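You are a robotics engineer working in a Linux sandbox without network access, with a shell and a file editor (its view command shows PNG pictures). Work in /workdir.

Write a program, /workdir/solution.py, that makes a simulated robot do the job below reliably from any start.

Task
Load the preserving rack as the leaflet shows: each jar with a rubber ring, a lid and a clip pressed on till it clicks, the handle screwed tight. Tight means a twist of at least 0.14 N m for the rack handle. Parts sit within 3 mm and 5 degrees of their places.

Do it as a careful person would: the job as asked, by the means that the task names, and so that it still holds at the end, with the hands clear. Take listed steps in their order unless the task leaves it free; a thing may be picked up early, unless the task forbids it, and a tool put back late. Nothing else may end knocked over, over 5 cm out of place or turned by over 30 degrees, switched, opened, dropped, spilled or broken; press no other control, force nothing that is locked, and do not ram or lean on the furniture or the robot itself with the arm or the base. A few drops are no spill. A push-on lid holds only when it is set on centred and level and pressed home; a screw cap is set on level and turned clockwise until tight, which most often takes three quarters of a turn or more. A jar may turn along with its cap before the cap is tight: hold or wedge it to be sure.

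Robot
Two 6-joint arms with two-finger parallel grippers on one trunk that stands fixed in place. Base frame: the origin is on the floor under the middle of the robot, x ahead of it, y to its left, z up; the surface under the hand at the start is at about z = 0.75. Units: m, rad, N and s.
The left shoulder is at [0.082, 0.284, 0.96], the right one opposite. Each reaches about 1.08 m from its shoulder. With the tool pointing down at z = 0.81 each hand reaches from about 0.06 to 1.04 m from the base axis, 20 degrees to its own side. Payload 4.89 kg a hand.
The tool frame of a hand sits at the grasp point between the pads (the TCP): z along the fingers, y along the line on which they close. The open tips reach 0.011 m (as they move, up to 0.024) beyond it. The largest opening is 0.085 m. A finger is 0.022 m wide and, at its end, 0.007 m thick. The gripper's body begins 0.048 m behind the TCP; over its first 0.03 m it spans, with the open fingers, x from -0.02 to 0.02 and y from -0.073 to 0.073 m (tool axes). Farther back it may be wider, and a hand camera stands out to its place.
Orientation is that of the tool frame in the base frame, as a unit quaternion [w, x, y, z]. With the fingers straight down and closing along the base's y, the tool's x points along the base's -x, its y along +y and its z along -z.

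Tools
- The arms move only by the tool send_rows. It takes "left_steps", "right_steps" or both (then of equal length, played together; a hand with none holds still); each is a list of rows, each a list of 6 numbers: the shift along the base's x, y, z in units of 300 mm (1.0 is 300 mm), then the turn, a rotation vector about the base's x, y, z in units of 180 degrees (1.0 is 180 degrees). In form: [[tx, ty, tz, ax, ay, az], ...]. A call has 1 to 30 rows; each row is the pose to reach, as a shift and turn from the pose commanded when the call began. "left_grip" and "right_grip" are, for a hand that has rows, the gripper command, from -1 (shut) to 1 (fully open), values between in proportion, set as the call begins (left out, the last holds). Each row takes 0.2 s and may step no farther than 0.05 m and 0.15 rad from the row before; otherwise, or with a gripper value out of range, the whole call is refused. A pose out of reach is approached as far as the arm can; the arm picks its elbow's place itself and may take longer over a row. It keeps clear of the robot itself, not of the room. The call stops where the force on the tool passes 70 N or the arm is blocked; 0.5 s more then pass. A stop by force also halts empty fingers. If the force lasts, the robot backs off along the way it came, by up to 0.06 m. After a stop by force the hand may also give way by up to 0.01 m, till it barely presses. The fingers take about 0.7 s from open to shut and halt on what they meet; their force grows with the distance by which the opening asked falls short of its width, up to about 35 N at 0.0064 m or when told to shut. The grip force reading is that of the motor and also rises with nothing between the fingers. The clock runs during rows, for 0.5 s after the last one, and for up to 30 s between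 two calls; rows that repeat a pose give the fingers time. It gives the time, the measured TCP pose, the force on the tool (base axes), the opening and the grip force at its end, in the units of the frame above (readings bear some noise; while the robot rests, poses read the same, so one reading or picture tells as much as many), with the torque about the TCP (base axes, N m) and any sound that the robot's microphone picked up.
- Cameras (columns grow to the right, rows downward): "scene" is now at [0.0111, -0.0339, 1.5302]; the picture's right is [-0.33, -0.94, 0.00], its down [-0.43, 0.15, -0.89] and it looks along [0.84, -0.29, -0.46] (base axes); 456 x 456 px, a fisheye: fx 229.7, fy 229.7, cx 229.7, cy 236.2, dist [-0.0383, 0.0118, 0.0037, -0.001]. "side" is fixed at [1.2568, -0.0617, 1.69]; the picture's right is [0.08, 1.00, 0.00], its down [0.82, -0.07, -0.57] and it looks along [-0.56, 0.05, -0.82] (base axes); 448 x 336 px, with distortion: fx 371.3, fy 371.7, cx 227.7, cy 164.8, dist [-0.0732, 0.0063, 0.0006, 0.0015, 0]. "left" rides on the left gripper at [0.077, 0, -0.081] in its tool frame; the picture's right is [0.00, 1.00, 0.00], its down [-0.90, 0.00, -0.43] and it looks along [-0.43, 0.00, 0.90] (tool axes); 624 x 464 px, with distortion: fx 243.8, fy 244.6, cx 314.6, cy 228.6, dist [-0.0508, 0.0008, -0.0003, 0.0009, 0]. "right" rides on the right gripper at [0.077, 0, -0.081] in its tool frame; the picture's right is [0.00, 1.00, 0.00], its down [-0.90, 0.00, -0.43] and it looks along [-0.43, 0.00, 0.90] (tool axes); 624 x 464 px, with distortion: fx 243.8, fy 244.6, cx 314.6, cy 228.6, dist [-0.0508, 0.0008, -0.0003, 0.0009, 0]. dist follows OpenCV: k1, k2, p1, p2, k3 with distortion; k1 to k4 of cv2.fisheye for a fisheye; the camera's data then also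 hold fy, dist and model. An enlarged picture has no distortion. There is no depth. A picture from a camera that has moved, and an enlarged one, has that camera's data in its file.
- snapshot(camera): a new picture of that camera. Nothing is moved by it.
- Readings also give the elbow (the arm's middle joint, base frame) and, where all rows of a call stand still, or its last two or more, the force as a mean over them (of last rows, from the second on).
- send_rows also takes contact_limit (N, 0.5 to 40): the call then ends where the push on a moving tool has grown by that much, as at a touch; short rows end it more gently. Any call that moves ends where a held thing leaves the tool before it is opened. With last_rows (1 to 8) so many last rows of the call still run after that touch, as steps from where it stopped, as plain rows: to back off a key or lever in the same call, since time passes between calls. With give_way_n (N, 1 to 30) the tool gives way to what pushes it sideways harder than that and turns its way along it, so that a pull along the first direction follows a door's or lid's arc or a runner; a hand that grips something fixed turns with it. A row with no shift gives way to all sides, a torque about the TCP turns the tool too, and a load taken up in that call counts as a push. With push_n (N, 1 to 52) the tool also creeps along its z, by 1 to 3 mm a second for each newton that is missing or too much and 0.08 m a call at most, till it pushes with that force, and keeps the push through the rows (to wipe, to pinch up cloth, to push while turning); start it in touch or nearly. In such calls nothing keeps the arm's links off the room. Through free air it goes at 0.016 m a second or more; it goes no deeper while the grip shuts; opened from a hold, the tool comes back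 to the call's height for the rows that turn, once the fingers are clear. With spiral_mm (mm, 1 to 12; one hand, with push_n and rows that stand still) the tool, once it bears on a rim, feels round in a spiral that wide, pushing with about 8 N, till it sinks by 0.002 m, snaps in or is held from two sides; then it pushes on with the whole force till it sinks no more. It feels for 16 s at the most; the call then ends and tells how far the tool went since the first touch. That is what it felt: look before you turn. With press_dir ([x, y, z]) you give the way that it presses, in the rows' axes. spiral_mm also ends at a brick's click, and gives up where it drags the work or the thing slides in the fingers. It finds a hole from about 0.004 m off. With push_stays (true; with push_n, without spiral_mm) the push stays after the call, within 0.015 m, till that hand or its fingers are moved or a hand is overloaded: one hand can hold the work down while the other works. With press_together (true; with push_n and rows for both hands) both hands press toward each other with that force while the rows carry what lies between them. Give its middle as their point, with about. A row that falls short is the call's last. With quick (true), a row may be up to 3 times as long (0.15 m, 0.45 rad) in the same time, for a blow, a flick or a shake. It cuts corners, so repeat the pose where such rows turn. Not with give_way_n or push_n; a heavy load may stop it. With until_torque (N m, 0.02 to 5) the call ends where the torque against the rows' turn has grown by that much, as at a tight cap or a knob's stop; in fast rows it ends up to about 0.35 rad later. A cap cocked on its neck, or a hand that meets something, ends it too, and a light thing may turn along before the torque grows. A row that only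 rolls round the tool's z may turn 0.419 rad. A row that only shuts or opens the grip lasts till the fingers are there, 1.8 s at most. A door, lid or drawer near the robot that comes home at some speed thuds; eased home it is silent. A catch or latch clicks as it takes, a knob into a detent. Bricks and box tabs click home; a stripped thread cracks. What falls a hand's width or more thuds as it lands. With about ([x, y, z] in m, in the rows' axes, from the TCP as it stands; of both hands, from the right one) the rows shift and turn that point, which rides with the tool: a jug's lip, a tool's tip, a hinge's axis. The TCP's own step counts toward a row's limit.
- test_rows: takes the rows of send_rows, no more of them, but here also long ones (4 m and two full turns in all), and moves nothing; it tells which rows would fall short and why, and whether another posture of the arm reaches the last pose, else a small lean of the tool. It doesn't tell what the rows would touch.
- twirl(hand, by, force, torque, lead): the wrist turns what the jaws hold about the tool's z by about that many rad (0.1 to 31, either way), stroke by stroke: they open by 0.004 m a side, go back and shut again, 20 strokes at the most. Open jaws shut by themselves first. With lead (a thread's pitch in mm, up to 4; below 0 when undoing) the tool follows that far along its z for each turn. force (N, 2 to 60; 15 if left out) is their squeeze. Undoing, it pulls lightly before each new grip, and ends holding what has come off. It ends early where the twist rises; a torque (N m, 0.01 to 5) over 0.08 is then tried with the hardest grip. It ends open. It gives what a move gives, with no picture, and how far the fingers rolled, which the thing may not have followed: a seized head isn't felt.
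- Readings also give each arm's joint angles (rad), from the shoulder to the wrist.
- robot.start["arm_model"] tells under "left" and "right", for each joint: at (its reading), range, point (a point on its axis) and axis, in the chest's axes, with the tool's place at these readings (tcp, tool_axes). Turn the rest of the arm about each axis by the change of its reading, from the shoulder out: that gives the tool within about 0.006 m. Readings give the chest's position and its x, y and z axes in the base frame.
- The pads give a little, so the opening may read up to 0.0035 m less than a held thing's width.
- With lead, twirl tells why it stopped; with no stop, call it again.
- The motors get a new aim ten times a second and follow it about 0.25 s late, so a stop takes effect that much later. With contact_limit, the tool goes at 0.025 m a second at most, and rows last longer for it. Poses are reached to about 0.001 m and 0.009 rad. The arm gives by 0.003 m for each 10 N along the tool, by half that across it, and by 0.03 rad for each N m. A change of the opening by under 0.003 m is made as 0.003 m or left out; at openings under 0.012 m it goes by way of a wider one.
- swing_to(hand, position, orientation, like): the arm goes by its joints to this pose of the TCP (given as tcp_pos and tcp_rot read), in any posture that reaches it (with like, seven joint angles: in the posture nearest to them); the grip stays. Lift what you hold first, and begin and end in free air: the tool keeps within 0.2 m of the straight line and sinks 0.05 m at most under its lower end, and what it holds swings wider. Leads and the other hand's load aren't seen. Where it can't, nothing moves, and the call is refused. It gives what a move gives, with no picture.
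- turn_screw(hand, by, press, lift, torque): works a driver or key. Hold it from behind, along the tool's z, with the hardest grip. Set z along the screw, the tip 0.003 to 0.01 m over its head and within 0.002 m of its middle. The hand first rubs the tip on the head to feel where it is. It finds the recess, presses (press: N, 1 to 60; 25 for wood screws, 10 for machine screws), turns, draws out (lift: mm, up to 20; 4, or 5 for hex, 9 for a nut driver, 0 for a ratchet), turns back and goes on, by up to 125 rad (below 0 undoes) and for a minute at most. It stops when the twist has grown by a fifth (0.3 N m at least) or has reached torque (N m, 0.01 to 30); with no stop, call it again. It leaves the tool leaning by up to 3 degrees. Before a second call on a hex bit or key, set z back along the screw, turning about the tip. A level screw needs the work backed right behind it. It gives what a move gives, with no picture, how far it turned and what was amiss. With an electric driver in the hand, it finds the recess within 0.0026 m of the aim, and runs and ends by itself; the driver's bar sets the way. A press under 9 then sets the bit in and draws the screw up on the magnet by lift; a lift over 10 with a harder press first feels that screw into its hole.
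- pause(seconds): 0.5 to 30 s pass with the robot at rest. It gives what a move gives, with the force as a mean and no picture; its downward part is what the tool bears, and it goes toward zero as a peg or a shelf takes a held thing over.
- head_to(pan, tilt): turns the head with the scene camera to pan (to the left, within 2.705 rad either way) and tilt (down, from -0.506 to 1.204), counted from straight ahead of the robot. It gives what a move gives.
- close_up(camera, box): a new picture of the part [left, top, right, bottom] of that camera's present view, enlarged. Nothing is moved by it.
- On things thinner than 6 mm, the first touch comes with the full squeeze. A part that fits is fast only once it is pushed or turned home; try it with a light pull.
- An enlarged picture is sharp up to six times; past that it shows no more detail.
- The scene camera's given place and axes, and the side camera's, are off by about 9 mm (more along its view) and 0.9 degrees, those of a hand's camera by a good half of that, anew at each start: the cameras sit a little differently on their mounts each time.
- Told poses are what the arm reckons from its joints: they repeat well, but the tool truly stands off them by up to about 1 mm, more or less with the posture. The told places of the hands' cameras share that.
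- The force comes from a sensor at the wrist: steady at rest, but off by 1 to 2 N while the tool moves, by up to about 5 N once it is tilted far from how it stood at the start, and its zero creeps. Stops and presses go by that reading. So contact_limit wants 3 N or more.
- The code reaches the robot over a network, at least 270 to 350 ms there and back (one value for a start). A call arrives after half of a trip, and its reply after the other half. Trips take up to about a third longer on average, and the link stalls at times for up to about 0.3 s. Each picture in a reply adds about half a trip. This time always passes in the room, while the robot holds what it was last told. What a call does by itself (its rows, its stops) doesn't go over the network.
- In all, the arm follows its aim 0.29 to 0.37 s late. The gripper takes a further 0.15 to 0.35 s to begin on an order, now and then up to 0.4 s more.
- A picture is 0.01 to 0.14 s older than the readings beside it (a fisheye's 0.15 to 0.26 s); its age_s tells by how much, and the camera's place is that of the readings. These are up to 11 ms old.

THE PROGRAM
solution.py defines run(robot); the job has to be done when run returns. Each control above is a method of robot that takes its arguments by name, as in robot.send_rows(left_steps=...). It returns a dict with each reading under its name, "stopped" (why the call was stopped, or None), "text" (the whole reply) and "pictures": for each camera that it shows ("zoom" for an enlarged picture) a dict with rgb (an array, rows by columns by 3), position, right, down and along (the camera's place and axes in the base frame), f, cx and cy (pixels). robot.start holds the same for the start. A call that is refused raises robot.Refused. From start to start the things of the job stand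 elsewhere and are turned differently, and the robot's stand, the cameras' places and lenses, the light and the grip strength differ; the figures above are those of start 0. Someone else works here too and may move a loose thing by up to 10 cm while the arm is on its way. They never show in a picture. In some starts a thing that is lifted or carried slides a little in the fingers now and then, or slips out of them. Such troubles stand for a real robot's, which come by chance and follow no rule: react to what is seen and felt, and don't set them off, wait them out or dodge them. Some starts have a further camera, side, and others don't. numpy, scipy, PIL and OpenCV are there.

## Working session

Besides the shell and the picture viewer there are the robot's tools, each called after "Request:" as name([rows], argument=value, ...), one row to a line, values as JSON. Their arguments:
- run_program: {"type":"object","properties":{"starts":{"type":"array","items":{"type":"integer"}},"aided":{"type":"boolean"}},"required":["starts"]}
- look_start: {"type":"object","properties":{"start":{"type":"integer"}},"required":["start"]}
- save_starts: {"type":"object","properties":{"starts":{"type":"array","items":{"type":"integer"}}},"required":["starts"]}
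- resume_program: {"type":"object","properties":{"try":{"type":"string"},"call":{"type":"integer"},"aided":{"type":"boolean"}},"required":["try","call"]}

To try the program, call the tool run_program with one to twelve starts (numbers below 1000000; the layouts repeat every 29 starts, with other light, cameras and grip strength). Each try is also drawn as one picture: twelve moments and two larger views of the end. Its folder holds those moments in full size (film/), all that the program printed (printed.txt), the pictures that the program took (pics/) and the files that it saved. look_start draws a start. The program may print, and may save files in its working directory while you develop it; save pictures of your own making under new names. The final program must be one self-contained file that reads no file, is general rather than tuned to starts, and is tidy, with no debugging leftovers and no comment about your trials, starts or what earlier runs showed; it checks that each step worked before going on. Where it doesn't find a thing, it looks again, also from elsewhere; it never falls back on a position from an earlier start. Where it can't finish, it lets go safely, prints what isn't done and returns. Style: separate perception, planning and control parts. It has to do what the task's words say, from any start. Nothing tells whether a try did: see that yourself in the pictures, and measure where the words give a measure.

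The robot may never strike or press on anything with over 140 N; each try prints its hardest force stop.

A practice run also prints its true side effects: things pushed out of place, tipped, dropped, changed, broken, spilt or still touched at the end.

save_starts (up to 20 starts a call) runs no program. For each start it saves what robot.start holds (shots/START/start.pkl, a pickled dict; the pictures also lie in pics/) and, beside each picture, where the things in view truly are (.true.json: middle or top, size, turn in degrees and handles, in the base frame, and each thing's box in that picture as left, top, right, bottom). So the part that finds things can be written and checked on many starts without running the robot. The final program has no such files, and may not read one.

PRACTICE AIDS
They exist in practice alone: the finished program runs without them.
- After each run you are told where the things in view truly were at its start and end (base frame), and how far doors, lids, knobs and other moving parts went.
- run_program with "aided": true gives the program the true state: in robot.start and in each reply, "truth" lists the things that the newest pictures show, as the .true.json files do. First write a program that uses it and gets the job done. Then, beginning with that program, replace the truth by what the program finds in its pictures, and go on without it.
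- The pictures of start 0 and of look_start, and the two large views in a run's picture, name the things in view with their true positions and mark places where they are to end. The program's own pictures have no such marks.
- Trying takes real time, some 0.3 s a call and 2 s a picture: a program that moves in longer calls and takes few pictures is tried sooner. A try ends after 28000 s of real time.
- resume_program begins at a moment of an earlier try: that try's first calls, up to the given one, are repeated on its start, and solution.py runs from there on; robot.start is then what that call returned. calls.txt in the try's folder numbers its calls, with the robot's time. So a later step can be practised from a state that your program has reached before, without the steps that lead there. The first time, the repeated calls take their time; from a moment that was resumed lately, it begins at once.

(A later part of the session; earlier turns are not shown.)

```bash
cd /workdir; mkdir -p dev; python3 -c "
from PIL import Image
import os
W=Image.new('RGB',(448*4,336*4))
for s in range(16):
    im=Image.open(f'shots/{s}/pics/000_side.png'); W.paste(im,((s%4)*448,(s//4)*336))
W.save('dev/m1.png')
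W=Image.new('RGB',(448*4,336*4))
for s in range(16,29):
    im=Image.open(f'shots/{s}/pics/000_side.png'); s-=16; W.paste(im,((s%4)*448,(s//4)*336))
W.save('dev/m2.png')
"
```

```text
(no output)
```

View /workdir/dev/m1.png

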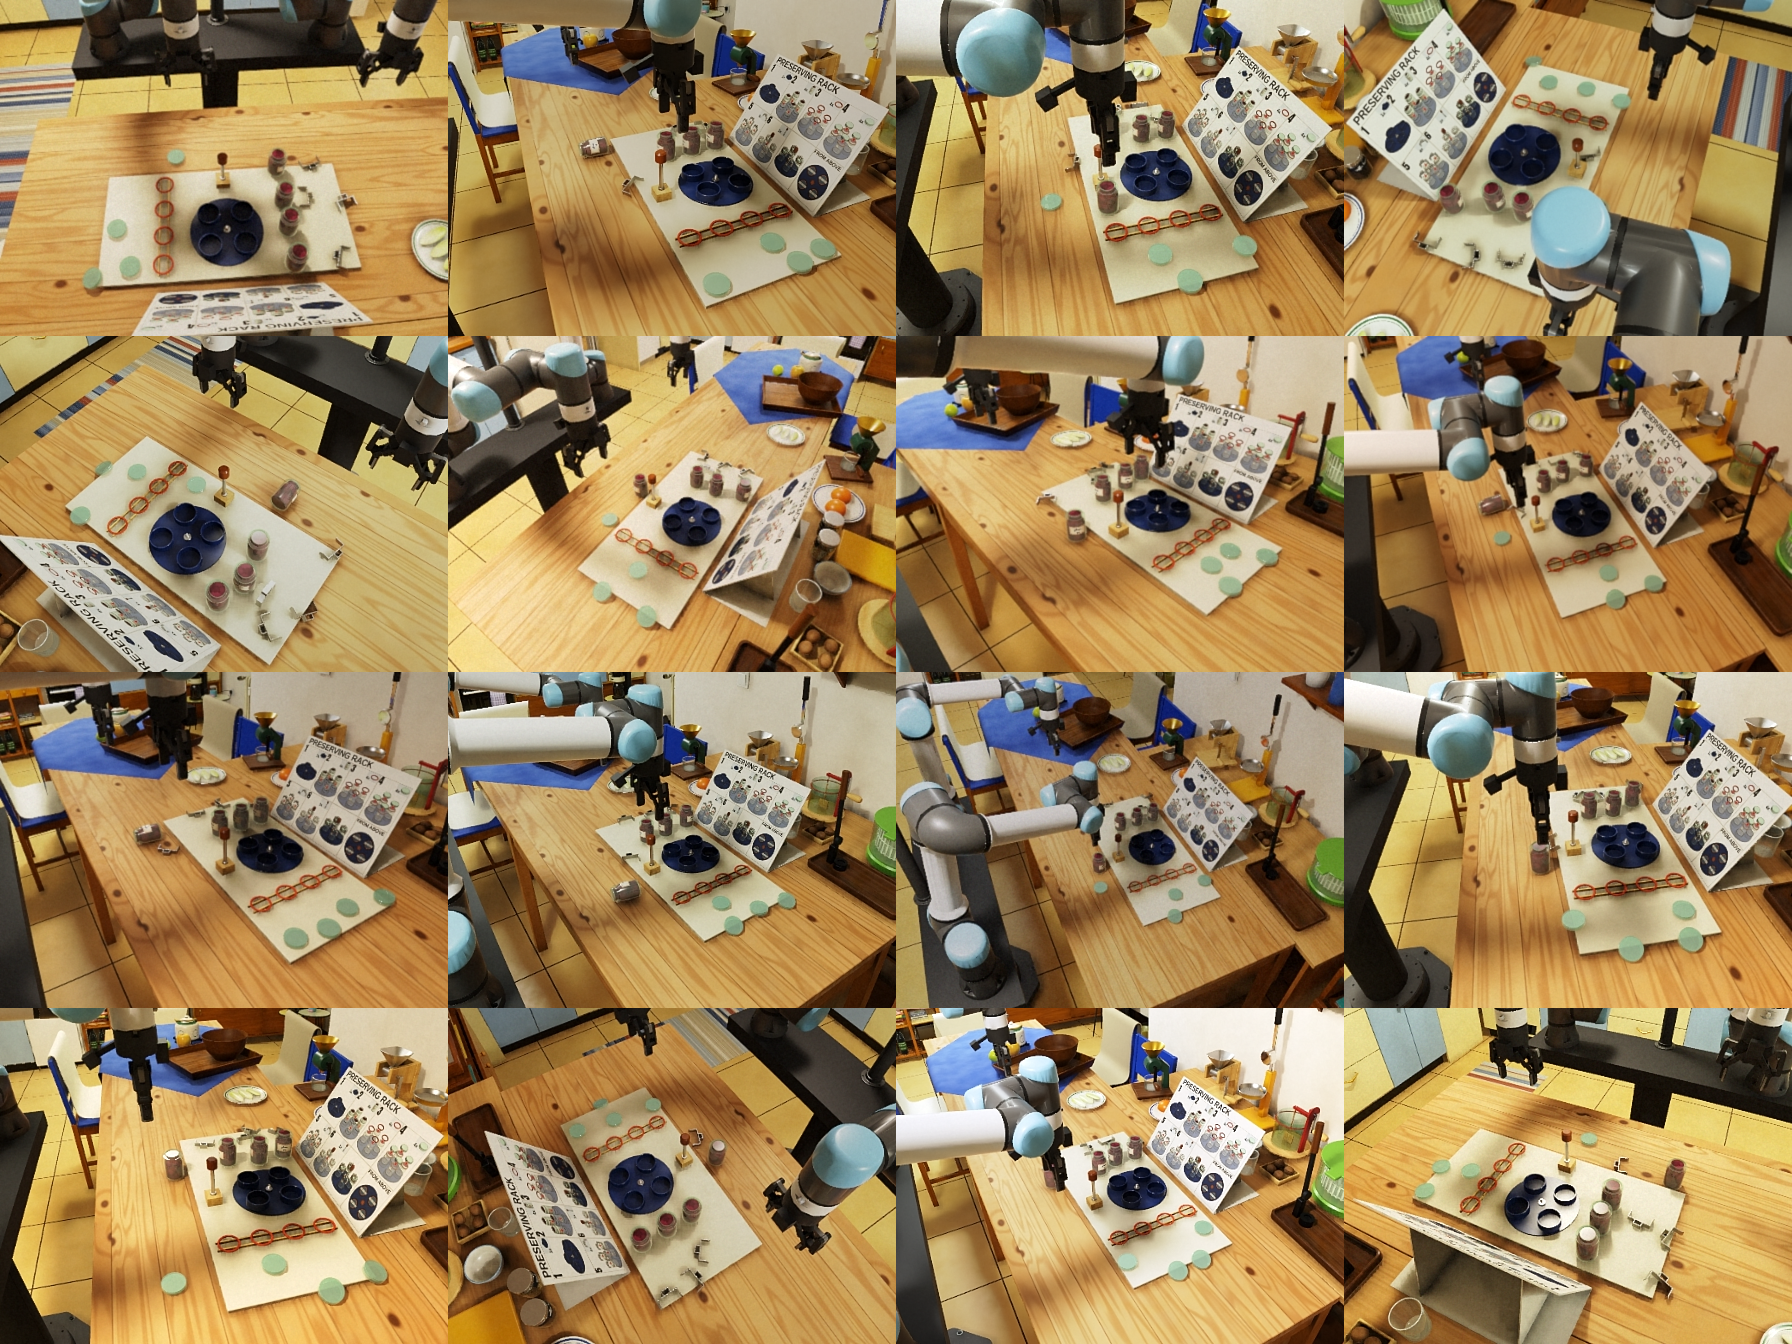

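```bash
cd /workdir; cat > /tmp/list.py <<'E'
import json,glob,pickle
for s in range(29):
    th={}
    for f in glob.glob(f'shots/{s}/pics/*.true.json'):
        for t in json.load(open(f))['things']:
            th[(t['name'],tuple(t['centre']))]=t
    print('---',s, 'ring0',[k[1] for k in sorted(th) if k[0]=='rubber ring'][0], set(k[0] for k in th)-{'rubber ring','glass lid','plum jar','spring clip'} or '')
    for n in ['plum jar','glass lid','spring clip']:
        print('  ',n[-4:],' | '.join(f"{k[1][0]:.2f} {k[1][1]:.2f} {int(k[1][2]*1000)} y{th[k]['yaw']:.0f} t{th[k]['tilt']}" for k in sorted(th) if k[0]==n))
E
python3 /tmp/list.py | tail -n 68
```

```text
--- 12 ring0 (0.675, -0.25, 0.77) 
    jar 0.59 0.08 792 y-176 t0 | 0.76 0.09 804 y-90 t0 | 0.85 0.07 804 y-107 t0 | 0.93 0.09 804 y-14 t0
    lid 0.54 -0.32 756 y-153 t0 | 0.76 -0.34 768 y-90 t0 | 0.85 -0.43 765 y18 t20 | 0.96 -0.41 765 y160 t19
   clip 0.70 0.20 769 y-19 t90 | 0.84 0.20 769 y-174 t90 | 0.88 0.26 769 y-44 t90 | 0.96 0.23 766 y41 t91
--- 13 ring0 (0.675, -0.25, 0.77) 
    jar 0.58 -0.04 792 y-51 t0 | 0.76 0.09 804 y-90 t0 | 0.83 0.09 804 y-90 t0 | 0.92 0.09 804 y-90 t0
    lid 0.65 -0.32 768 y-163 t0 | 0.79 -0.34 768 y45 t0 | 0.80 -0.43 767 y162 t24 | 0.92 -0.36 768 y98 t0
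   clip 0.59 -0.14 757 y-112 t90 | 0.79 0.19 769 y51 t90 | 0.84 0.24 769 y-80 t90 | 0.93 0.24 769 y2 t90
--- 14 ring0 (0.675, -0.25, 0.77) 
    jar 0.60 0.10 792 y79 t0 | 0.76 0.07 804 y17 t0 | 0.83 0.09 804 y-90 t0 | 0.92 0.09 804 y-90 t0
    lid 0.65 -0.34 768 y24 t0 | 0.76 -0.43 765 y100 t20 | 0.84 -0.43 766 y-70 t22 | 0.92 -0.34 768 y-90 t0
   clip 0.61 0.17 763 y-48 t91 | 0.78 0.21 769 y83 t90 | 0.87 0.22 769 y6 t90 | 0.95 0.16 769 y179 t90
--- 15 ring0 (0.725, -0.25, 0.77) 
    jar 0.65 0.21 792 y-91 t0 | 0.81 0.09 804 y-90 t0 | 0.89 0.09 804 y-90 t0 | 0.96 0.09 804 y-90 t0
    lid 0.58 -0.07 756 y-14 t0 | 0.86 -0.32 768 y105 t0 | 0.89 -0.41 768 y164 t0 | 0.98 -0.39 768 y130 t0
   clip 0.65 0.06 757 y14 t90 | 0.83 0.17 769 y83 t90 | 0.84 0.25 769 y-16 t90 | 0.97 0.26 768 y-102 t91
--- 16 ring0 (0.675, -0.35, 0.77) 
    jar 0.58 -0.12 792 y-113 t0 | 0.76 -0.01 804 y-90 t0 | 0.83 -0.01 804 y-90 t0 | 0.92 -0.01 804 y-90 t0
    lid 0.69 -0.25 768 y-94 t0 | 0.77 -0.52 767 y-124 t25 | 0.83 -0.43 768 y83 t0 | 0.93 -0.50 768 y-36 t0
   clip 0.59 -0.21 757 y-60 t90 | 0.84 0.11 769 y-48 t90 | 0.94 0.15 769 y-142 t90 | 0.95 0.06 769 y-169 t90
--- 17 ring0 (0.675, -0.3, 0.77) 
    jar 0.60 -0.26 792 y60 t0 | 0.76 0.04 804 y-90 t0 | 0.83 0.04 804 y-90 t0 | 0.92 0.04 804 y-90 t0
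    lid 0.57 -0.38 756 y-71 t0 | 0.76 -0.39 768 y156 t0 | 0.91 -0.39 768 y158 t0 | 0.92 -0.48 766 y159 t21
   clip 0.60 -0.04 757 y94 t90 | 0.81 0.13 769 y58 t90 | 0.89 0.16 769 y-62 t90 | 0.92 0.12 782 y0 t0
--- 18 ring0 (0.675, -0.35, 0.77) 
    jar 0.68 -0.07 804 y-148 t0 | 0.76 -0.01 804 y-90 t0 | 0.83 -0.01 804 y-90 t0 | 0.94 -0.01 804 y-17 t0
    lid 0.57 -0.34 756 y128 t0 | 0.74 -0.53 765 y-13 t20 | 0.83 -0.43 768 y-90 t0 | 0.94 -0.46 768 y-67 t0
   clip 0.63 0.06 768 y-97 t122 | 0.77 0.16 769 y52 t90 | 0.86 0.06 769 y-73 t90 | 0.90 0.15 769 y-33 t90
--- 19 ring0 (0.725, -0.3, 0.77) 
    jar 0.78 0.18 804 y-168 t0 | 0.81 0.04 804 y-90 t0 | 0.90 0.07 804 y179 t0 | 0.96 0.04 804 y-90 t0
    lid 0.71 -0.47 768 y147 t0 | 0.82 -0.45 768 y153 t0 | 0.90 -0.40 768 y-81 t0 | 0.91 -0.48 765 y63 t18
   clip 0.68 -0.19 769 y57 t90 | 0.87 0.14 769 y143 t90 | 0.90 0.19 769 y13 t90 | 1.00 0.19 769 y-162 t90
--- 20 ring0 (0.725, -0.35, 0.77) 
    jar 0.73 0.13 804 y66 t0 | 0.80 0.01 804 y-62 t0 | 0.89 0.03 804 y-172 t0 | 0.96 -0.01 804 y-90 t0
    lid 0.70 -0.53 766 y59 t23 | 0.80 -0.53 765 y14 t19 | 0.81 -0.43 768 y-90 t0 | 0.90 -0.52 767 y55 t25
   clip 0.66 -0.14 763 y-105 t102 | 0.81 0.11 769 y-26 t90 | 0.97 0.14 769 y-32 t90 | 0.97 0.06 769 y165 t90
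--- 21 ring0 (0.725, -0.25, 0.77) 
    jar 0.70 0.20 804 y-148 t0 | 0.81 0.09 804 y-90 t0 | 0.88 0.08 804 y110 t0 | 0.96 0.09 804 y-90 t0
    lid 0.71 -0.15 768 y114 t0 | 0.84 -0.34 768 y-41 t0 | 0.93 -0.41 768 y176 t0 | 1.01 -0.39 767 y-78 t25
   clip 0.65 0.06 757 y76 t90 | 0.85 0.20 769 y174 t90 | 0.91 0.25 769 y-20 t90 | 0.91 0.19 769 y97 t90
--- 22 ring0 (0.675, -0.35, 0.77) 
    jar 0.59 0.08 792 y114 t0 | 0.76 -0.01 804 y-90 t0 | 0.83 -0.01 804 y-90 t0 | 0.92 -0.01 804 y-90 t0
    lid 0.71 -0.51 768 y28 t0 | 0.76 -0.43 768 y-90 t0 | 0.83 -0.51 768 y97 t0 | 0.93 -0.49 768 y-124 t0
   clip 0.69 0.10 769 y-173 t90 | 0.84 0.15 769 y-124 t90 | 0.84 0.07 769 y134 t90 | 0.95 0.16 757 y136 t90
--- 23 ring0 (0.675, -0.2, 0.77) 
    jar 0.54 0.22 777 y-91 t90 | 0.76 0.14 804 y-90 t0 | 0.83 0.14 804 y-90 t0 | 0.92 0.14 804 y-90 t0
    lid 0.60 0.00 763 y-54 t14 | 0.86 -0.38 766 y26 t22 | 0.92 -0.28 768 y52 t0 | 0.95 -0.37 764 y157 t18
   clip 0.61 0.09 763 y89 t71 | 0.81 0.28 769 y167 t90 | 0.92 0.21 782 y0 t0 | 0.94 0.26 769 y-54 t90
--- 24 ring0 (0.725, -0.3, 0.77) 
    jar 0.72 0.09 804 y70 t0 | 0.81 0.04 804 y-90 t0 | 0.88 0.03 804 y171 t0 | 0.96 0.04 804 y-90 t0
    lid 0.77 -0.49 764 y-118 t17 | 0.85 -0.48 767 y1 t23 | 0.85 -0.38 768 y175 t0 | 0.99 -0.41 768 y-6 t0
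   clip 0.64 -0.21 757 y94 t90 | 0.82 0.17 769 y70 t90 | 0.90 0.19 769 y-118 t90 | 1.01 0.18 767 y23 t77
--- 25 ring0 (0.675, -0.35, 0.77) 
    jar 0.70 0.14 804 y-130 t0 | 0.76 -0.01 804 y-90 t0 | 0.83 -0.03 804 y147 t0 | 0.92 -0.01 804 y47 t0
    lid 0.56 -0.31 756 y-152 t0 | 0.83 -0.51 768 y-25 t0 | 0.83 -0.43 768 y-90 t0 | 0.92 -0.51 768 y-49 t0
   clip 0.67 -0.12 769 y14 t90 | 0.77 0.05 769 y-41 t90 | 0.90 0.12 769 y-122 t90 | 0.95 0.12 769 y91 t90
--- 26 ring0 (0.675, -0.2, 0.77) 
    jar 0.66 -0.12 804 y-89 t0 | 0.76 0.14 804 y-90 t0 | 0.83 0.14 804 y-90 t0 | 0.91 0.12 804 y172 t0
    lid 0.67 -0.30 768 y110 t0 | 0.75 -0.36 768 y-90 t0 | 0.83 -0.35 768 y-166 t0 | 0.93 -0.28 768 y33 t0
   clip 0.58 0.00 757 y129 t90 | 0.74 0.32 767 y91 t90 | 0.76 0.21 782 y0 t0 | 0.81 0.27 769 y-161 t90
--- 27 ring0 (0.675, -0.3, 0.77) 
    jar 0.60 -0.23 792 y-157 t0 | 0.75 0.05 804 y132 t0 | 0.83 0.04 804 y-90 t0 | 0.92 0.04 804 y-90 t0
    lid 0.61 -0.14 763 y82 t15 | 0.76 -0.39 768 y-90 t0 | 0.77 -0.48 766 y18 t22 | 0.88 -0.39 768 y-120 t0
   clip 0.62 0.11 765 y-90 t113 | 0.75 0.18 769 y122 t90 | 0.84 0.19 769 y92 t90 | 0.91 0.21 767 y68 t77
--- 28 ring0 (0.675, -0.2, 0.77) 
    jar 0.68 0.08 804 y13 t0 | 0.76 0.14 804 y-90 t0 | 0.87 0.14 804 y-179 t0 | 0.94 0.14 804 y-71 t0
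    lid 0.50 -0.25 756 y-121 t0 | 0.77 -0.37 768 y-168 t0 | 0.94 -0.29 768 y95 t0 | 0.95 -0.37 765 y-106 t19
   clip 0.64 0.26 769 y124 t90 | 0.74 0.25 769 y122 t90 | 0.82 0.28 769 y-128 t90 | 0.90 0.28 769 y-33 t90
```

Request:
look_start(start=4)

```text
time: 0.0
left_tcp_pos: [0.6053, 0.2698, 1.0256]
left_tcp_rot: [0.0, 0.0, 1.0, 0.0]
left_wrist_force: [0.0, 0.0, 0.0]
left_wrist_torque: [0.0, 0.0, 0.0]
left_gripper_width: 0.0852
left_grip_force: 0.1
left_joint angles: [0.03, 0.173, 0.0, 1.684, 1.857, 1.571, 0.03]
left_elbow: [0.1331, 0.4109, 1.3791]
right_tcp_pos: [0.612, -0.1806, 0.9985]
right_tcp_rot: [0.0, 0.0, 1.0, 0.0]
right_wrist_force: [0.0, 0.0, 0.0]
right_wrist_torque: [0.0, 0.0, 0.0]
right_gripper_width: 0.0852
right_grip_force: 0.0
right_joint angles: [0.185, 0.276, 0.0, 1.628, 1.904, 1.571, 0.185]
right_elbow: [0.1731, -0.3919, 1.3689]
chest position: [-0.0001, 0.0002, 0.96]
chest axes: [[1.0, -0.0002, 0.0], [0.0002, 1.0, 0.0], [0.0, 0.0, 1.0]]
head pan, tilt: [-0.244, 0.899]
pictures: runs/003_start4/pics/000_scene.png, runs/003_start4/pics/000_right.png, runs/003_start4/pics/000_left.png, runs/003_start4/pics/000_side.png
```

```bash
cd /workdir; cat > solution.py <<'E'
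import numpy as np, pickle
from scipy.spatial.transform import Rotation as Rot
from PIL import Image
def R_of(q): return Rot.from_quat([q[1],q[2],q[3],q[0]])
def q_of(R):
    q=R.as_quat(); return [float(q[3]),float(q[0]),float(q[1]),float(q[2])]
DOWN=Rot.from_quat([0,1,0,0])
def run(robot):
    print([a for a in dir(robot) if not a.startswith('_')])
    r=robot.head_to(pan=0.0,tilt=0.65)
    print(r['text'], list(r['pictures']))
    r=robot.snapshot(camera='scene'); print(r['text'])
    # look at the leaflet
    R=Rot.from_euler('y',-25,degrees=True)*DOWN
    r=robot.swing_to(hand='right',position=[0.86,-0.04,1.04],orientation=q_of(R))
    print(r['text'])
    r=robot.snapshot(camera='right')
    pickle.dump(r['pictures'],open('leaf.pkl','wb'))
    for box in ([100,0,524,316],[150,50,320,180],[300,50,470,180],[150,150,320,280],[300,150,470,280]):
        r=robot.close_up(camera='right',box=box)
        print({k:(v if k!='rgb' else v.shape) for k,v in r['pictures']['zoom'].items()})
    r=robot.send_rows(right_steps=[[0,0,0.01,0,0,0]])
    print(r['text'], list(r['pictures']), list(r))
E
```

```text
(no output)
```

Request:
run_program(starts=[0], aided=true)

```text
start 0: the program ran to its end; ended at 8 s after 10 calls; force stops 0; side effects: none; picture: runs/004_start0/film.png
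truly, at the start (base frame, m): plum jar middle [0.642, 0.131, 0.804], turned 134.0 degrees; rubber ring middle [0.675, -0.2, 0.77], turned -90.0 degrees; glass lid middle [0.567, -0.169, 0.756], turned -153.0 degrees; plum jar middle [0.755, 0.135, 0.804], turned -90.0 degrees; rubber ring middle [0.755, -0.2, 0.77], turned -90.0 degrees; glass lid middle [0.806, -0.328, 0.768], turned -172.0 degrees; plum jar middle [0.835, 0.135, 0.804], turned -90.0 degrees; rubber ring middle [0.835, -0.2, 0.77], turned -90.0 degrees; glass lid middle [0.938, -0.381, 0.765], turned 76.0 degrees; plum jar middle [0.934, 0.138, 0.804], turned -76.0 degrees; rubber ring middle [0.915, -0.2, 0.77], turned -90.0 degrees; glass lid middle [0.915, -0.285, 0.768], turned -90.0 degrees; spring clip middle [0.631, 0.24, 0.769], turned 107.0 degrees; spring clip middle [0.768, 0.312, 0.768], turned -70.0 degrees; spring clip middle [0.744, 0.202, 0.769], turned 175.0 degrees; spring clip middle [0.93, 0.261, 0.769], turned -22.0 degrees
truly, at the end (base frame, m): plum jar middle [0.642, 0.131, 0.804], turned 134.0 degrees; rubber ring middle [0.675, -0.2, 0.77], turned -90.0 degrees; glass lid middle [0.567, -0.169, 0.756], turned -153.0 degrees; plum jar middle [0.755, 0.135, 0.804], turned -90.0 degrees; rubber ring middle [0.755, -0.2, 0.77], turned -90.0 degrees; glass lid middle [0.806, -0.328, 0.768], turned -172.0 degrees; plum jar middle [0.835, 0.135, 0.804], turned -90.0 degrees; rubber ring middle [0.835, -0.2, 0.77], turned -90.0 degrees; glass lid middle [0.938, -0.381, 0.765], turned 76.0 degrees; plum jar middle [0.934, 0.138, 0.804], turned -76.0 degrees; rubber ring middle [0.915, -0.2, 0.77], turned -90.0 degrees; glass lid middle [0.915, -0.285, 0.768], turned -90.0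 degrees; spring clip middle [0.631, 0.24, 0.769], turned 107.0 degrees; spring clip middle [0.768, 0.312, 0.768], turned -70.0 degrees; spring clip middle [0.744, 0.202, 0.769], turned 175.0 degrees; spring clip middle [0.93, 0.261, 0.769], turned -22.0 degrees
([6.378e-01, 5.000e-04, 7.702e-01]), 'along': array([ 0.7702, -0.0033, -0.6378]), 'f': 323.5, 'cx': 317.6, 'cy': 336.3, 'age_s': 0.033, 'rgb': (458, 624, 3)}
{'position': array([ 0.7555, -0.0395,  1.0811]), 'right': array([ 0.0022,  1.    , -0.0026]), 'down': array([6.379e-01, 6.000e-04, 7.701e-01]), 'along': array([ 0.7701, -0.0033, -0.6379]), 'f': 798.2, 'cx': 589.0, 'cy': 617.3, 'age_s': 0.023, 'rgb': (458, 624, 3)}
{'position': array([ 0.7555, -0.0395,  1.0811]), 'right': array([ 0.0022,  1.    , -0.0026]), 'down': array([6.380e-01, 6.000e-04, 7.701e-01]), 'along': array([ 0.7701, -0.0033, -0.638 ]), 'f': 805.2, 'cx': 67.2, 'cy': 618.7, 'age_s': 0.033, 'rgb': (458, 624, 3)}
{'position': array([ 0.7555, -0.0395,  1.0811]), 'right': array([ 0.0022,  1.    , -0.0026]), 'down': array([6.38e-01, 6.00e-04, 7.70e-01]), 'along': array([ 0.77  , -0.0033, -0.638 ]), 'f': 836.7, 'cx': 594.3, 'cy': 277.4, 'age_s': 0.053, 'rgb': (458, 624, 3)}
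{'position': array([ 0.7555, -0.0395,  1.0811]), 'right': array([ 0.0022,  1.    , -0.0026]), 'down': array([6.380e-01, 6.000e-04, 7.701e-01]), 'along': array([ 0.7701, -0.0033, -0.638 ]), 'f': 841.8, 'cx': 62.2, 'cy': 277.3, 'age_s': 0.029, 'rgb': (458, 624, 3)}
time: 8.2
left_tcp_pos: [0.6022, 0.3711, 1.0666]
left_tcp_rot: [-0.001, -0.001, 1.0, 0.0]
left_wrist_force: [0.0, 0.1, 0.1]
left_wrist_torque: [-0.02, -0.01, 0.0]
left_gripper_width: 0.0851
left_grip_force: 0.1
left_joint angles: [-0.159, 0.101, 0.0, 1.66, 1.759, 1.571, -0.157]
left_elbow: [0.1041, 0.42, 1.3829]
right_tcp_pos: [0.8599, -0.0401, 1.0427]
right_tcp_rot: [0.215, 0.001, 0.977, -0.001]
right_wrist_force: [0.5, -0.3, -0.3]
right_wrist_torque: [0.05, 0.06, 0.02]
right_gripper_width: 0.0851
right_grip_force: 0.0
right_joint angles: [0.33, 0.791, 0.0, 0.873, 2.073, 1.709, 0.302]
right_elbow: [0.3441, -0.3158, 1.259]
right joints allow a turn about the tool's z of: [2.618, -3.316]
chest position: [0.0, 0.0001, 0.96]
chest axes: [[1.0, 0.0, 0.0], [0.0, 1.0, 0.0], [0.0, 0.0, 1.0]]
head pan, tilt: [-0.002, 0.649] [] ['stopped', 'text', 'time', 'left_tcp_pos', 'left_tcp_rot', 'left_wrist_force', 'left_wrist_torque', 'left_gripper_width', 'left_grip_force', 'left_joint angles', 'left_elbow', 'right_tcp_pos', 'right_tcp_rot', 'right_wrist_force', 'right_wrist_torque', 'right_gripper_width', 'right_grip_force', 'right_joint angles', 'right_elbow', "right joints allow a turn about the tool's z of", 'chest position', 'chest axes', 'head pan, tilt', 'truth', 'pictures']
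```

View /workdir/runs/003_start4/pics/000_side.png

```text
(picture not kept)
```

```bash
cd /workdir; ls -R runs/004_start0 | head -60; cat runs/004_start0/calls.txt; head -c 1500 runs/004_start0/printed.txt
```

```text
runs/004_start0:
calls.txt
film
film.png
leaf.pkl
pics
printed.txt
solution.py

runs/004_start0/film:
00_0s.png
01_0s.png
02_2s.png
03_2s.png
04_2s.png
05_2s.png
06_7s.png
07_7s.png
08_7s.png
09_7s.png
10_8s.png
11_8s.png

runs/004_start0/pics:
000_left.json
000_left.png
000_right.json
000_right.png
000_scene.json
000_scene.png
000_side.json
000_side.png
002_scene.json
002_scene.png
004_right.json
004_right.png
005_zoom.json
005_zoom.png
006_zoom.json
006_zoom.png
007_zoom.json
007_zoom.png
008_zoom.json
008_zoom.png
009_zoom.json
009_zoom.png
1 1.4 s head_to
2 1.8 s snapshot
3 3.9 s swing_to
4 4.2 s snapshot
5 4.7 s close_up
6 5.2 s close_up
7 5.8 s close_up
8 6.3 s close_up
9 6.8 s close_up
10 8.2 s send_rows
['Refused', 'start']
time: 1.4
left_tcp_pos: [0.6021, 0.3712, 1.0666]
left_tcp_rot: [-0.001, -0.001, 1.0, 0.0]
left_wrist_force: [0.3, -0.1, -0.2]
left_wrist_torque: [0.02, 0.03, 0.0]
left_gripper_width: 0.0851
left_grip_force: 0.1
left_joint angles: [-0.159, 0.101, 0.0, 1.66, 1.759, 1.571, -0.157]
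left_elbow: [0.1041, 0.42, 1.3829]
right_tcp_pos: [0.5499, -0.1071, 1.0519]
right_tcp_rot: [0.0, 0.0, 1.0, 0.0]
right_wrist_force: [0.0, 0.0, 0.3]
right_wrist_torque: [0.0, -0.01, 0.0]
right_gripper_width: 0.0851
right_grip_force: 0.1
right_joint angles: [0.335, 0.195, 0.0, 1.588, 1.785, 1.571, 0.335]
right_elbow: [0.136, -0.386, 1.3771]
chest position: [0.0, 0.0001, 0.96]
chest axes: [[1.0, 0.0, 0.0], [0.0, 1.0, 0.0], [0.0, 0.0, 1.0]]
head pan, tilt: [-0.002, 0.649] []
taken
time: 3.9
left_tcp_pos: [0.6023, 0.3715, 1.0666]
left_tcp_rot: [-0.001, -0.001, 1.0, 0.0]
left_wrist_force: [0.2, 0.1, -0.2]
left_wrist_torque: [-0.01, 0.02, -0.01]
left_gripper_width: 0.0851
left_grip_force: 0.1
left_joint angles: [-0.159, 0.101, 0.0, 1.66, 1.759, 1.571, -0.157]
left_elbow: [0.1041, 0.42, 1.3829]
right_tcp_pos: [0.86, -0.0398, 1.0396]
right_tcp_rot: [0.213, 0.0, 0.977, -0.002]
right_wrist_force: [0.5, -0.1, 0.1]
right_wrist_torque: [0.02, 0.08, 0.02]
right_gripper_width: 0.0851
right_grip_force: 0.0
right_joint angles: [0.33, 0.794, 0.0, 0.874, 2.075, 1.709, 0.302]
right_elbow: [0.3451, -0.3153, 1.2581]
chest position: [0.0001, 0.0001, 0.96]
chest axes: [[1.0, 0.0001, 0.0], [-0.0001, 1.0, 0.0
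```

View /workdir/runs/004_start0/pics/004_right.png

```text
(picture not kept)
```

View /workdir/runs/004_start0/pics/005_zoom.png

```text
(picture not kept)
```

```bash
cd /workdir; cat > dev/lib0.py <<'E'
import numpy as np, pickle, cv2
from scipy.spatial.transform import Rotation as Rot
from PIL import Image
def R_of(q): return Rot.from_quat([q[1],q[2],q[3],q[0]])
def q_of(R):
    q=R.as_quat(); return [float(q[3]),float(q[0]),float(q[1]),float(q[2])]
DOWN=Rot.from_quat([0,1,0,0])
def proj(pic,P):
    P=np.atleast_2d(P)-pic['position']
    C=np.stack([P@pic['right'],P@pic['down'],P@pic['along']],1)
    x,y=C[:,0]/C[:,2],C[:,1]/C[:,2]
    if pic.get('model')=='radial':
        k1,k2,p1,p2,k3=pic['dist']; r2=x*x+y*y; s=1+k1*r2+k2*r2*r2
        x,y=x*s+2*p1*x*y+p2*(r2+2*x*x),y*s+p1*(r2+2*y*y)+2*p2*x*y
    return np.stack([pic['f']*x+pic['cx'],pic.get('fy',pic['f'])*y+pic['cy']],1)
E
cat dev/lib0.py > solution.py; cat >> solution.py <<'E'
def zoom(robot,cam,pic,P,half):
    u,v=proj(pic,np.array(P))[0]
    d=np.linalg.norm(np.array(P)-pic['position']); h=half/d*pic['f']
    return robot.close_up(camera=cam,box=[int(max(0,u-h*1.34)),int(max(0,v-h)),int(min(624,u+h*1.34)),int(min(464,v+h))])['pictures']['zoom']
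def run(robot):
    R=Rot.from_euler('y',-45,degrees=True)*DOWN
    r=robot.swing_to(hand='right',position=[0.90,-0.04,1.06],orientation=q_of(R))
    r=robot.snapshot(camera='right')
    for box in ([140,20,490,280],[150,30,320,160],[300,30,470,160],[150,130,320,260],[300,130,470,260]):
        r=robot.close_up(camera='right',box=box)
    # parts from the side
    R=Rot.from_euler('y',-40,degrees=True)*DOWN
    r=robot.swing_to(hand='right',position=[0.60,-0.10,0.90],orientation=q_of(R))
    p=robot.snapshot(camera='right')['pictures']['right']
    zoom(robot,'right',p,[0.66,-0.035,0.82],0.07)
    zoom(robot,'right',p,[0.675,-0.2,0.77],0.04)
    zoom(robot,'right',p,[0.567,-0.169,0.756],0.04)
    r=robot.swing_to(hand='right',position=[0.55,-0.30,1.05],orientation=q_of(DOWN))
    r=robot.swing_to(hand='left',position=[0.56,0.18,0.87],orientation=q_of(R))
    p=robot.snapshot(camera='left')['pictures']['left']
    zoom(robot,'left',p,[0.642, 0.131, 0.804],0.06)
    zoom(robot,'left',p,[0.631, 0.24, 0.769],0.035)
    r=robot.swing_to(hand='left',position=[0.66,0.22,0.92],orientation=q_of(DOWN))
    p=robot.snapshot(camera='left')['pictures']['left']
    zoom(robot,'left',p,[0.642, 0.131, 0.804],0.06)
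    zoom(robot,'left',p,[0.631, 0.24, 0.769],0.035)
    zoom(robot,'left',p,[0.744, 0.202, 0.769],0.035)
E
```

```text
(no output)
```

Request:
run_program(starts=[0])

```text
start 0: the program ran to its end; ended at 22 s after 22 calls; force stops 0; side effects: none; picture: runs/005_start0/film.png
truly, at the start (base frame, m): plum jar middle [0.642, 0.131, 0.804], turned 134.0 degrees; rubber ring middle [0.675, -0.2, 0.77], turned -90.0 degrees; glass lid middle [0.567, -0.169, 0.756], turned -153.0 degrees; plum jar middle [0.755, 0.135, 0.804], turned -90.0 degrees; rubber ring middle [0.755, -0.2, 0.77], turned -90.0 degrees; glass lid middle [0.806, -0.328, 0.768], turned -172.0 degrees; plum jar middle [0.835, 0.135, 0.804], turned -90.0 degrees; rubber ring middle [0.835, -0.2, 0.77], turned -90.0 degrees; glass lid middle [0.938, -0.381, 0.765], turned 76.0 degrees; plum jar middle [0.934, 0.138, 0.804], turned -76.0 degrees; rubber ring middle [0.915, -0.2, 0.77], turned -90.0 degrees; glass lid middle [0.915, -0.285, 0.768], turned -90.0 degrees; spring clip middle [0.631, 0.24, 0.769], turned 107.0 degrees; spring clip middle [0.768, 0.312, 0.768], turned -70.0 degrees; spring clip middle [0.744, 0.202, 0.769], turned 175.0 degrees; spring clip middle [0.93, 0.261, 0.769], turned -22.0 degrees
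truly, at the end (base frame, m): plum jar middle [0.642, 0.131, 0.804], turned 134.0 degrees; rubber ring middle [0.675, -0.2, 0.77], turned -90.0 degrees; glass lid middle [0.567, -0.169, 0.756], turned -153.0 degrees; plum jar middle [0.755, 0.135, 0.804], turned -90.0 degrees; rubber ring middle [0.755, -0.2, 0.77], turned -90.0 degrees; glass lid middle [0.806, -0.328, 0.768], turned -172.0 degrees; plum jar middle [0.835, 0.135, 0.804], turned -90.0 degrees; rubber ring middle [0.835, -0.2, 0.77], turned -90.0 degrees; glass lid middle [0.938, -0.381, 0.765], turned 76.0 degrees; plum jar middle [0.934, 0.138, 0.804], turned -76.0 degrees; rubber ring middle [0.915, -0.2, 0.77], turned -90.0 degrees; glass lid middle [0.915, -0.285, 0.768], turned -90.0 degrees; spring clip middle [0.631, 0.24, 0.769], turned 107.0 degrees; spring clip middle [0.768, 0.312, 0.768], turned -70.0 degrees; spring clip middle [0.744, 0.202, 0.769], turned 175.0 degrees; spring clip middle [0.93, 0.261, 0.769], turned -22.0 degrees
```

```bash
cd /workdir; cat > dev/mont.py <<'E'
import sys,glob
from PIL import Image
# usage: mont.py out cols scale rot files...
out,cols,scale,rot=sys.argv[1],int(sys.argv[2]),float(sys.argv[3]),int(sys.argv[4])
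ims=[Image.open(f).convert('RGB') for f in sys.argv[5:]]
ims=[i.rotate(rot) if rot else i for i in ims]
w=int(max(i.width for i in ims)*scale); h=int(max(i.height for i in ims)*scale)
W=Image.new('RGB',(w*cols,h*((len(ims)+cols-1)//cols)))
for k,i in enumerate(ims): W.paste(i.resize((int(i.width*scale),int(i.height*scale)),Image.LANCZOS),((k%cols)*w,(k//cols)*h))
W.save(out)
E
cd runs/005_start0/pics; ls *.png; python3 ../../../dev/mont.py /workdir/dev/a.png 2 1.3 180 007_zoom.png 006_zoom.png 005_zoom.png 004_zoom.png;  python3 ../../../dev/mont.py /workdir/dev/b.png 3 1 180 010_zoom.png 011_zoom.png 012_zoom.png 016_zoom.png 017_zoom.png 020_zoom.png 021_zoom.png 022_zoom.png 009_right.png
```

```text
000_left.png
000_right.png
000_scene.png
000_side.png
002_right.png
003_zoom.png
004_zoom.png
005_zoom.png
006_zoom.png
007_zoom.png
010_right.png
011_zoom.png
012_zoom.png
013_zoom.png
017_left.png
018_zoom.png
019_zoom.png
022_left.png
023_zoom.png
024_zoom.png
025_zoom.pngTraceback (most recent call last):
  File "/workdir/runs/005_start0/pics/../../../dev/mont.py", line 5, in <module>
    ims=[Image.open(f).convert('RGB') for f in sys.argv[5:]]
         ~~~~~~~~~~^^^
    fp = builtins.open(filename, "rb")
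FileNotFoundError: [Errno 2] No such file or directory: '010_zoom.png'
```

View /workdir/dev/a.png

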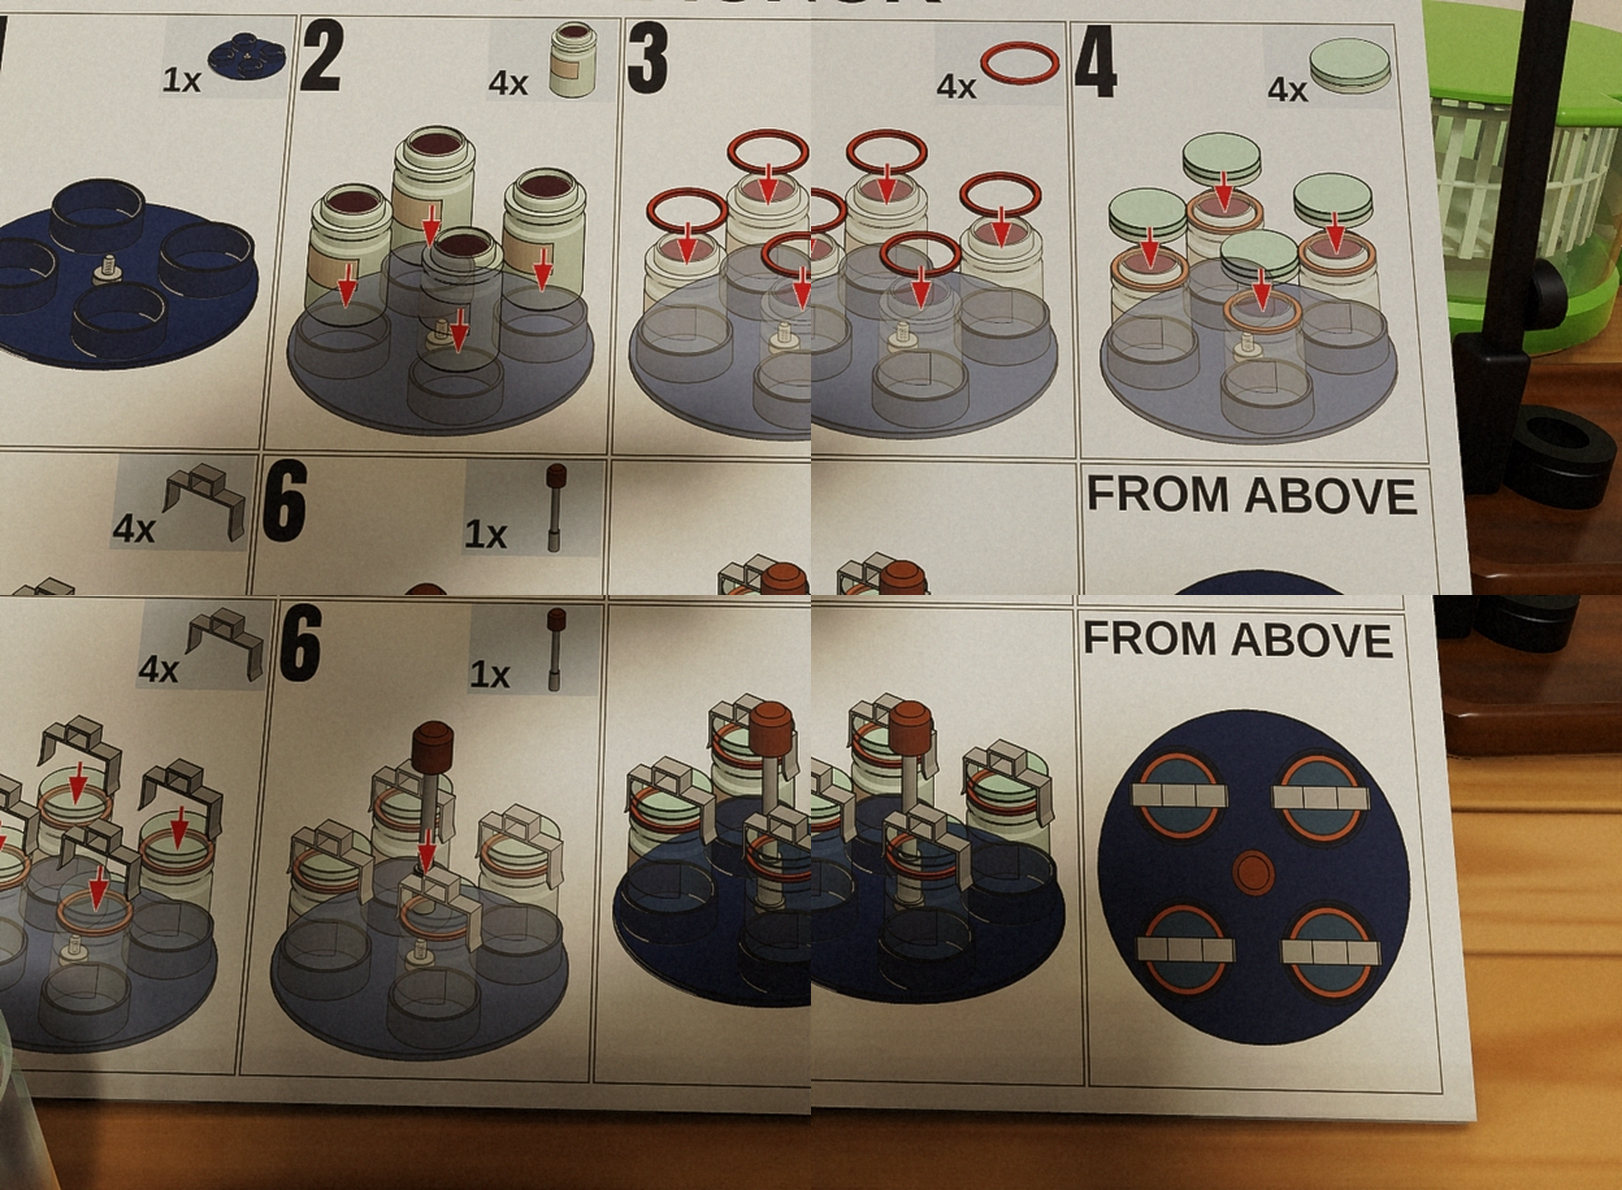

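View /workdir/dev/b.png

```text
The path /workdir/dev/b.png does not exist. Please provide a valid path.
```

```bash
cd /workdir/runs/005_start0/pics; python3 ../../../dev/mont.py /workdir/dev/b.png 3 1 180 011_zoom.png 012_zoom.png 013_zoom.png 018_zoom.png 019_zoom.png 023_zoom.png 024_zoom.png 025_zoom.png 010_right.png
```

```text
(no output)
```

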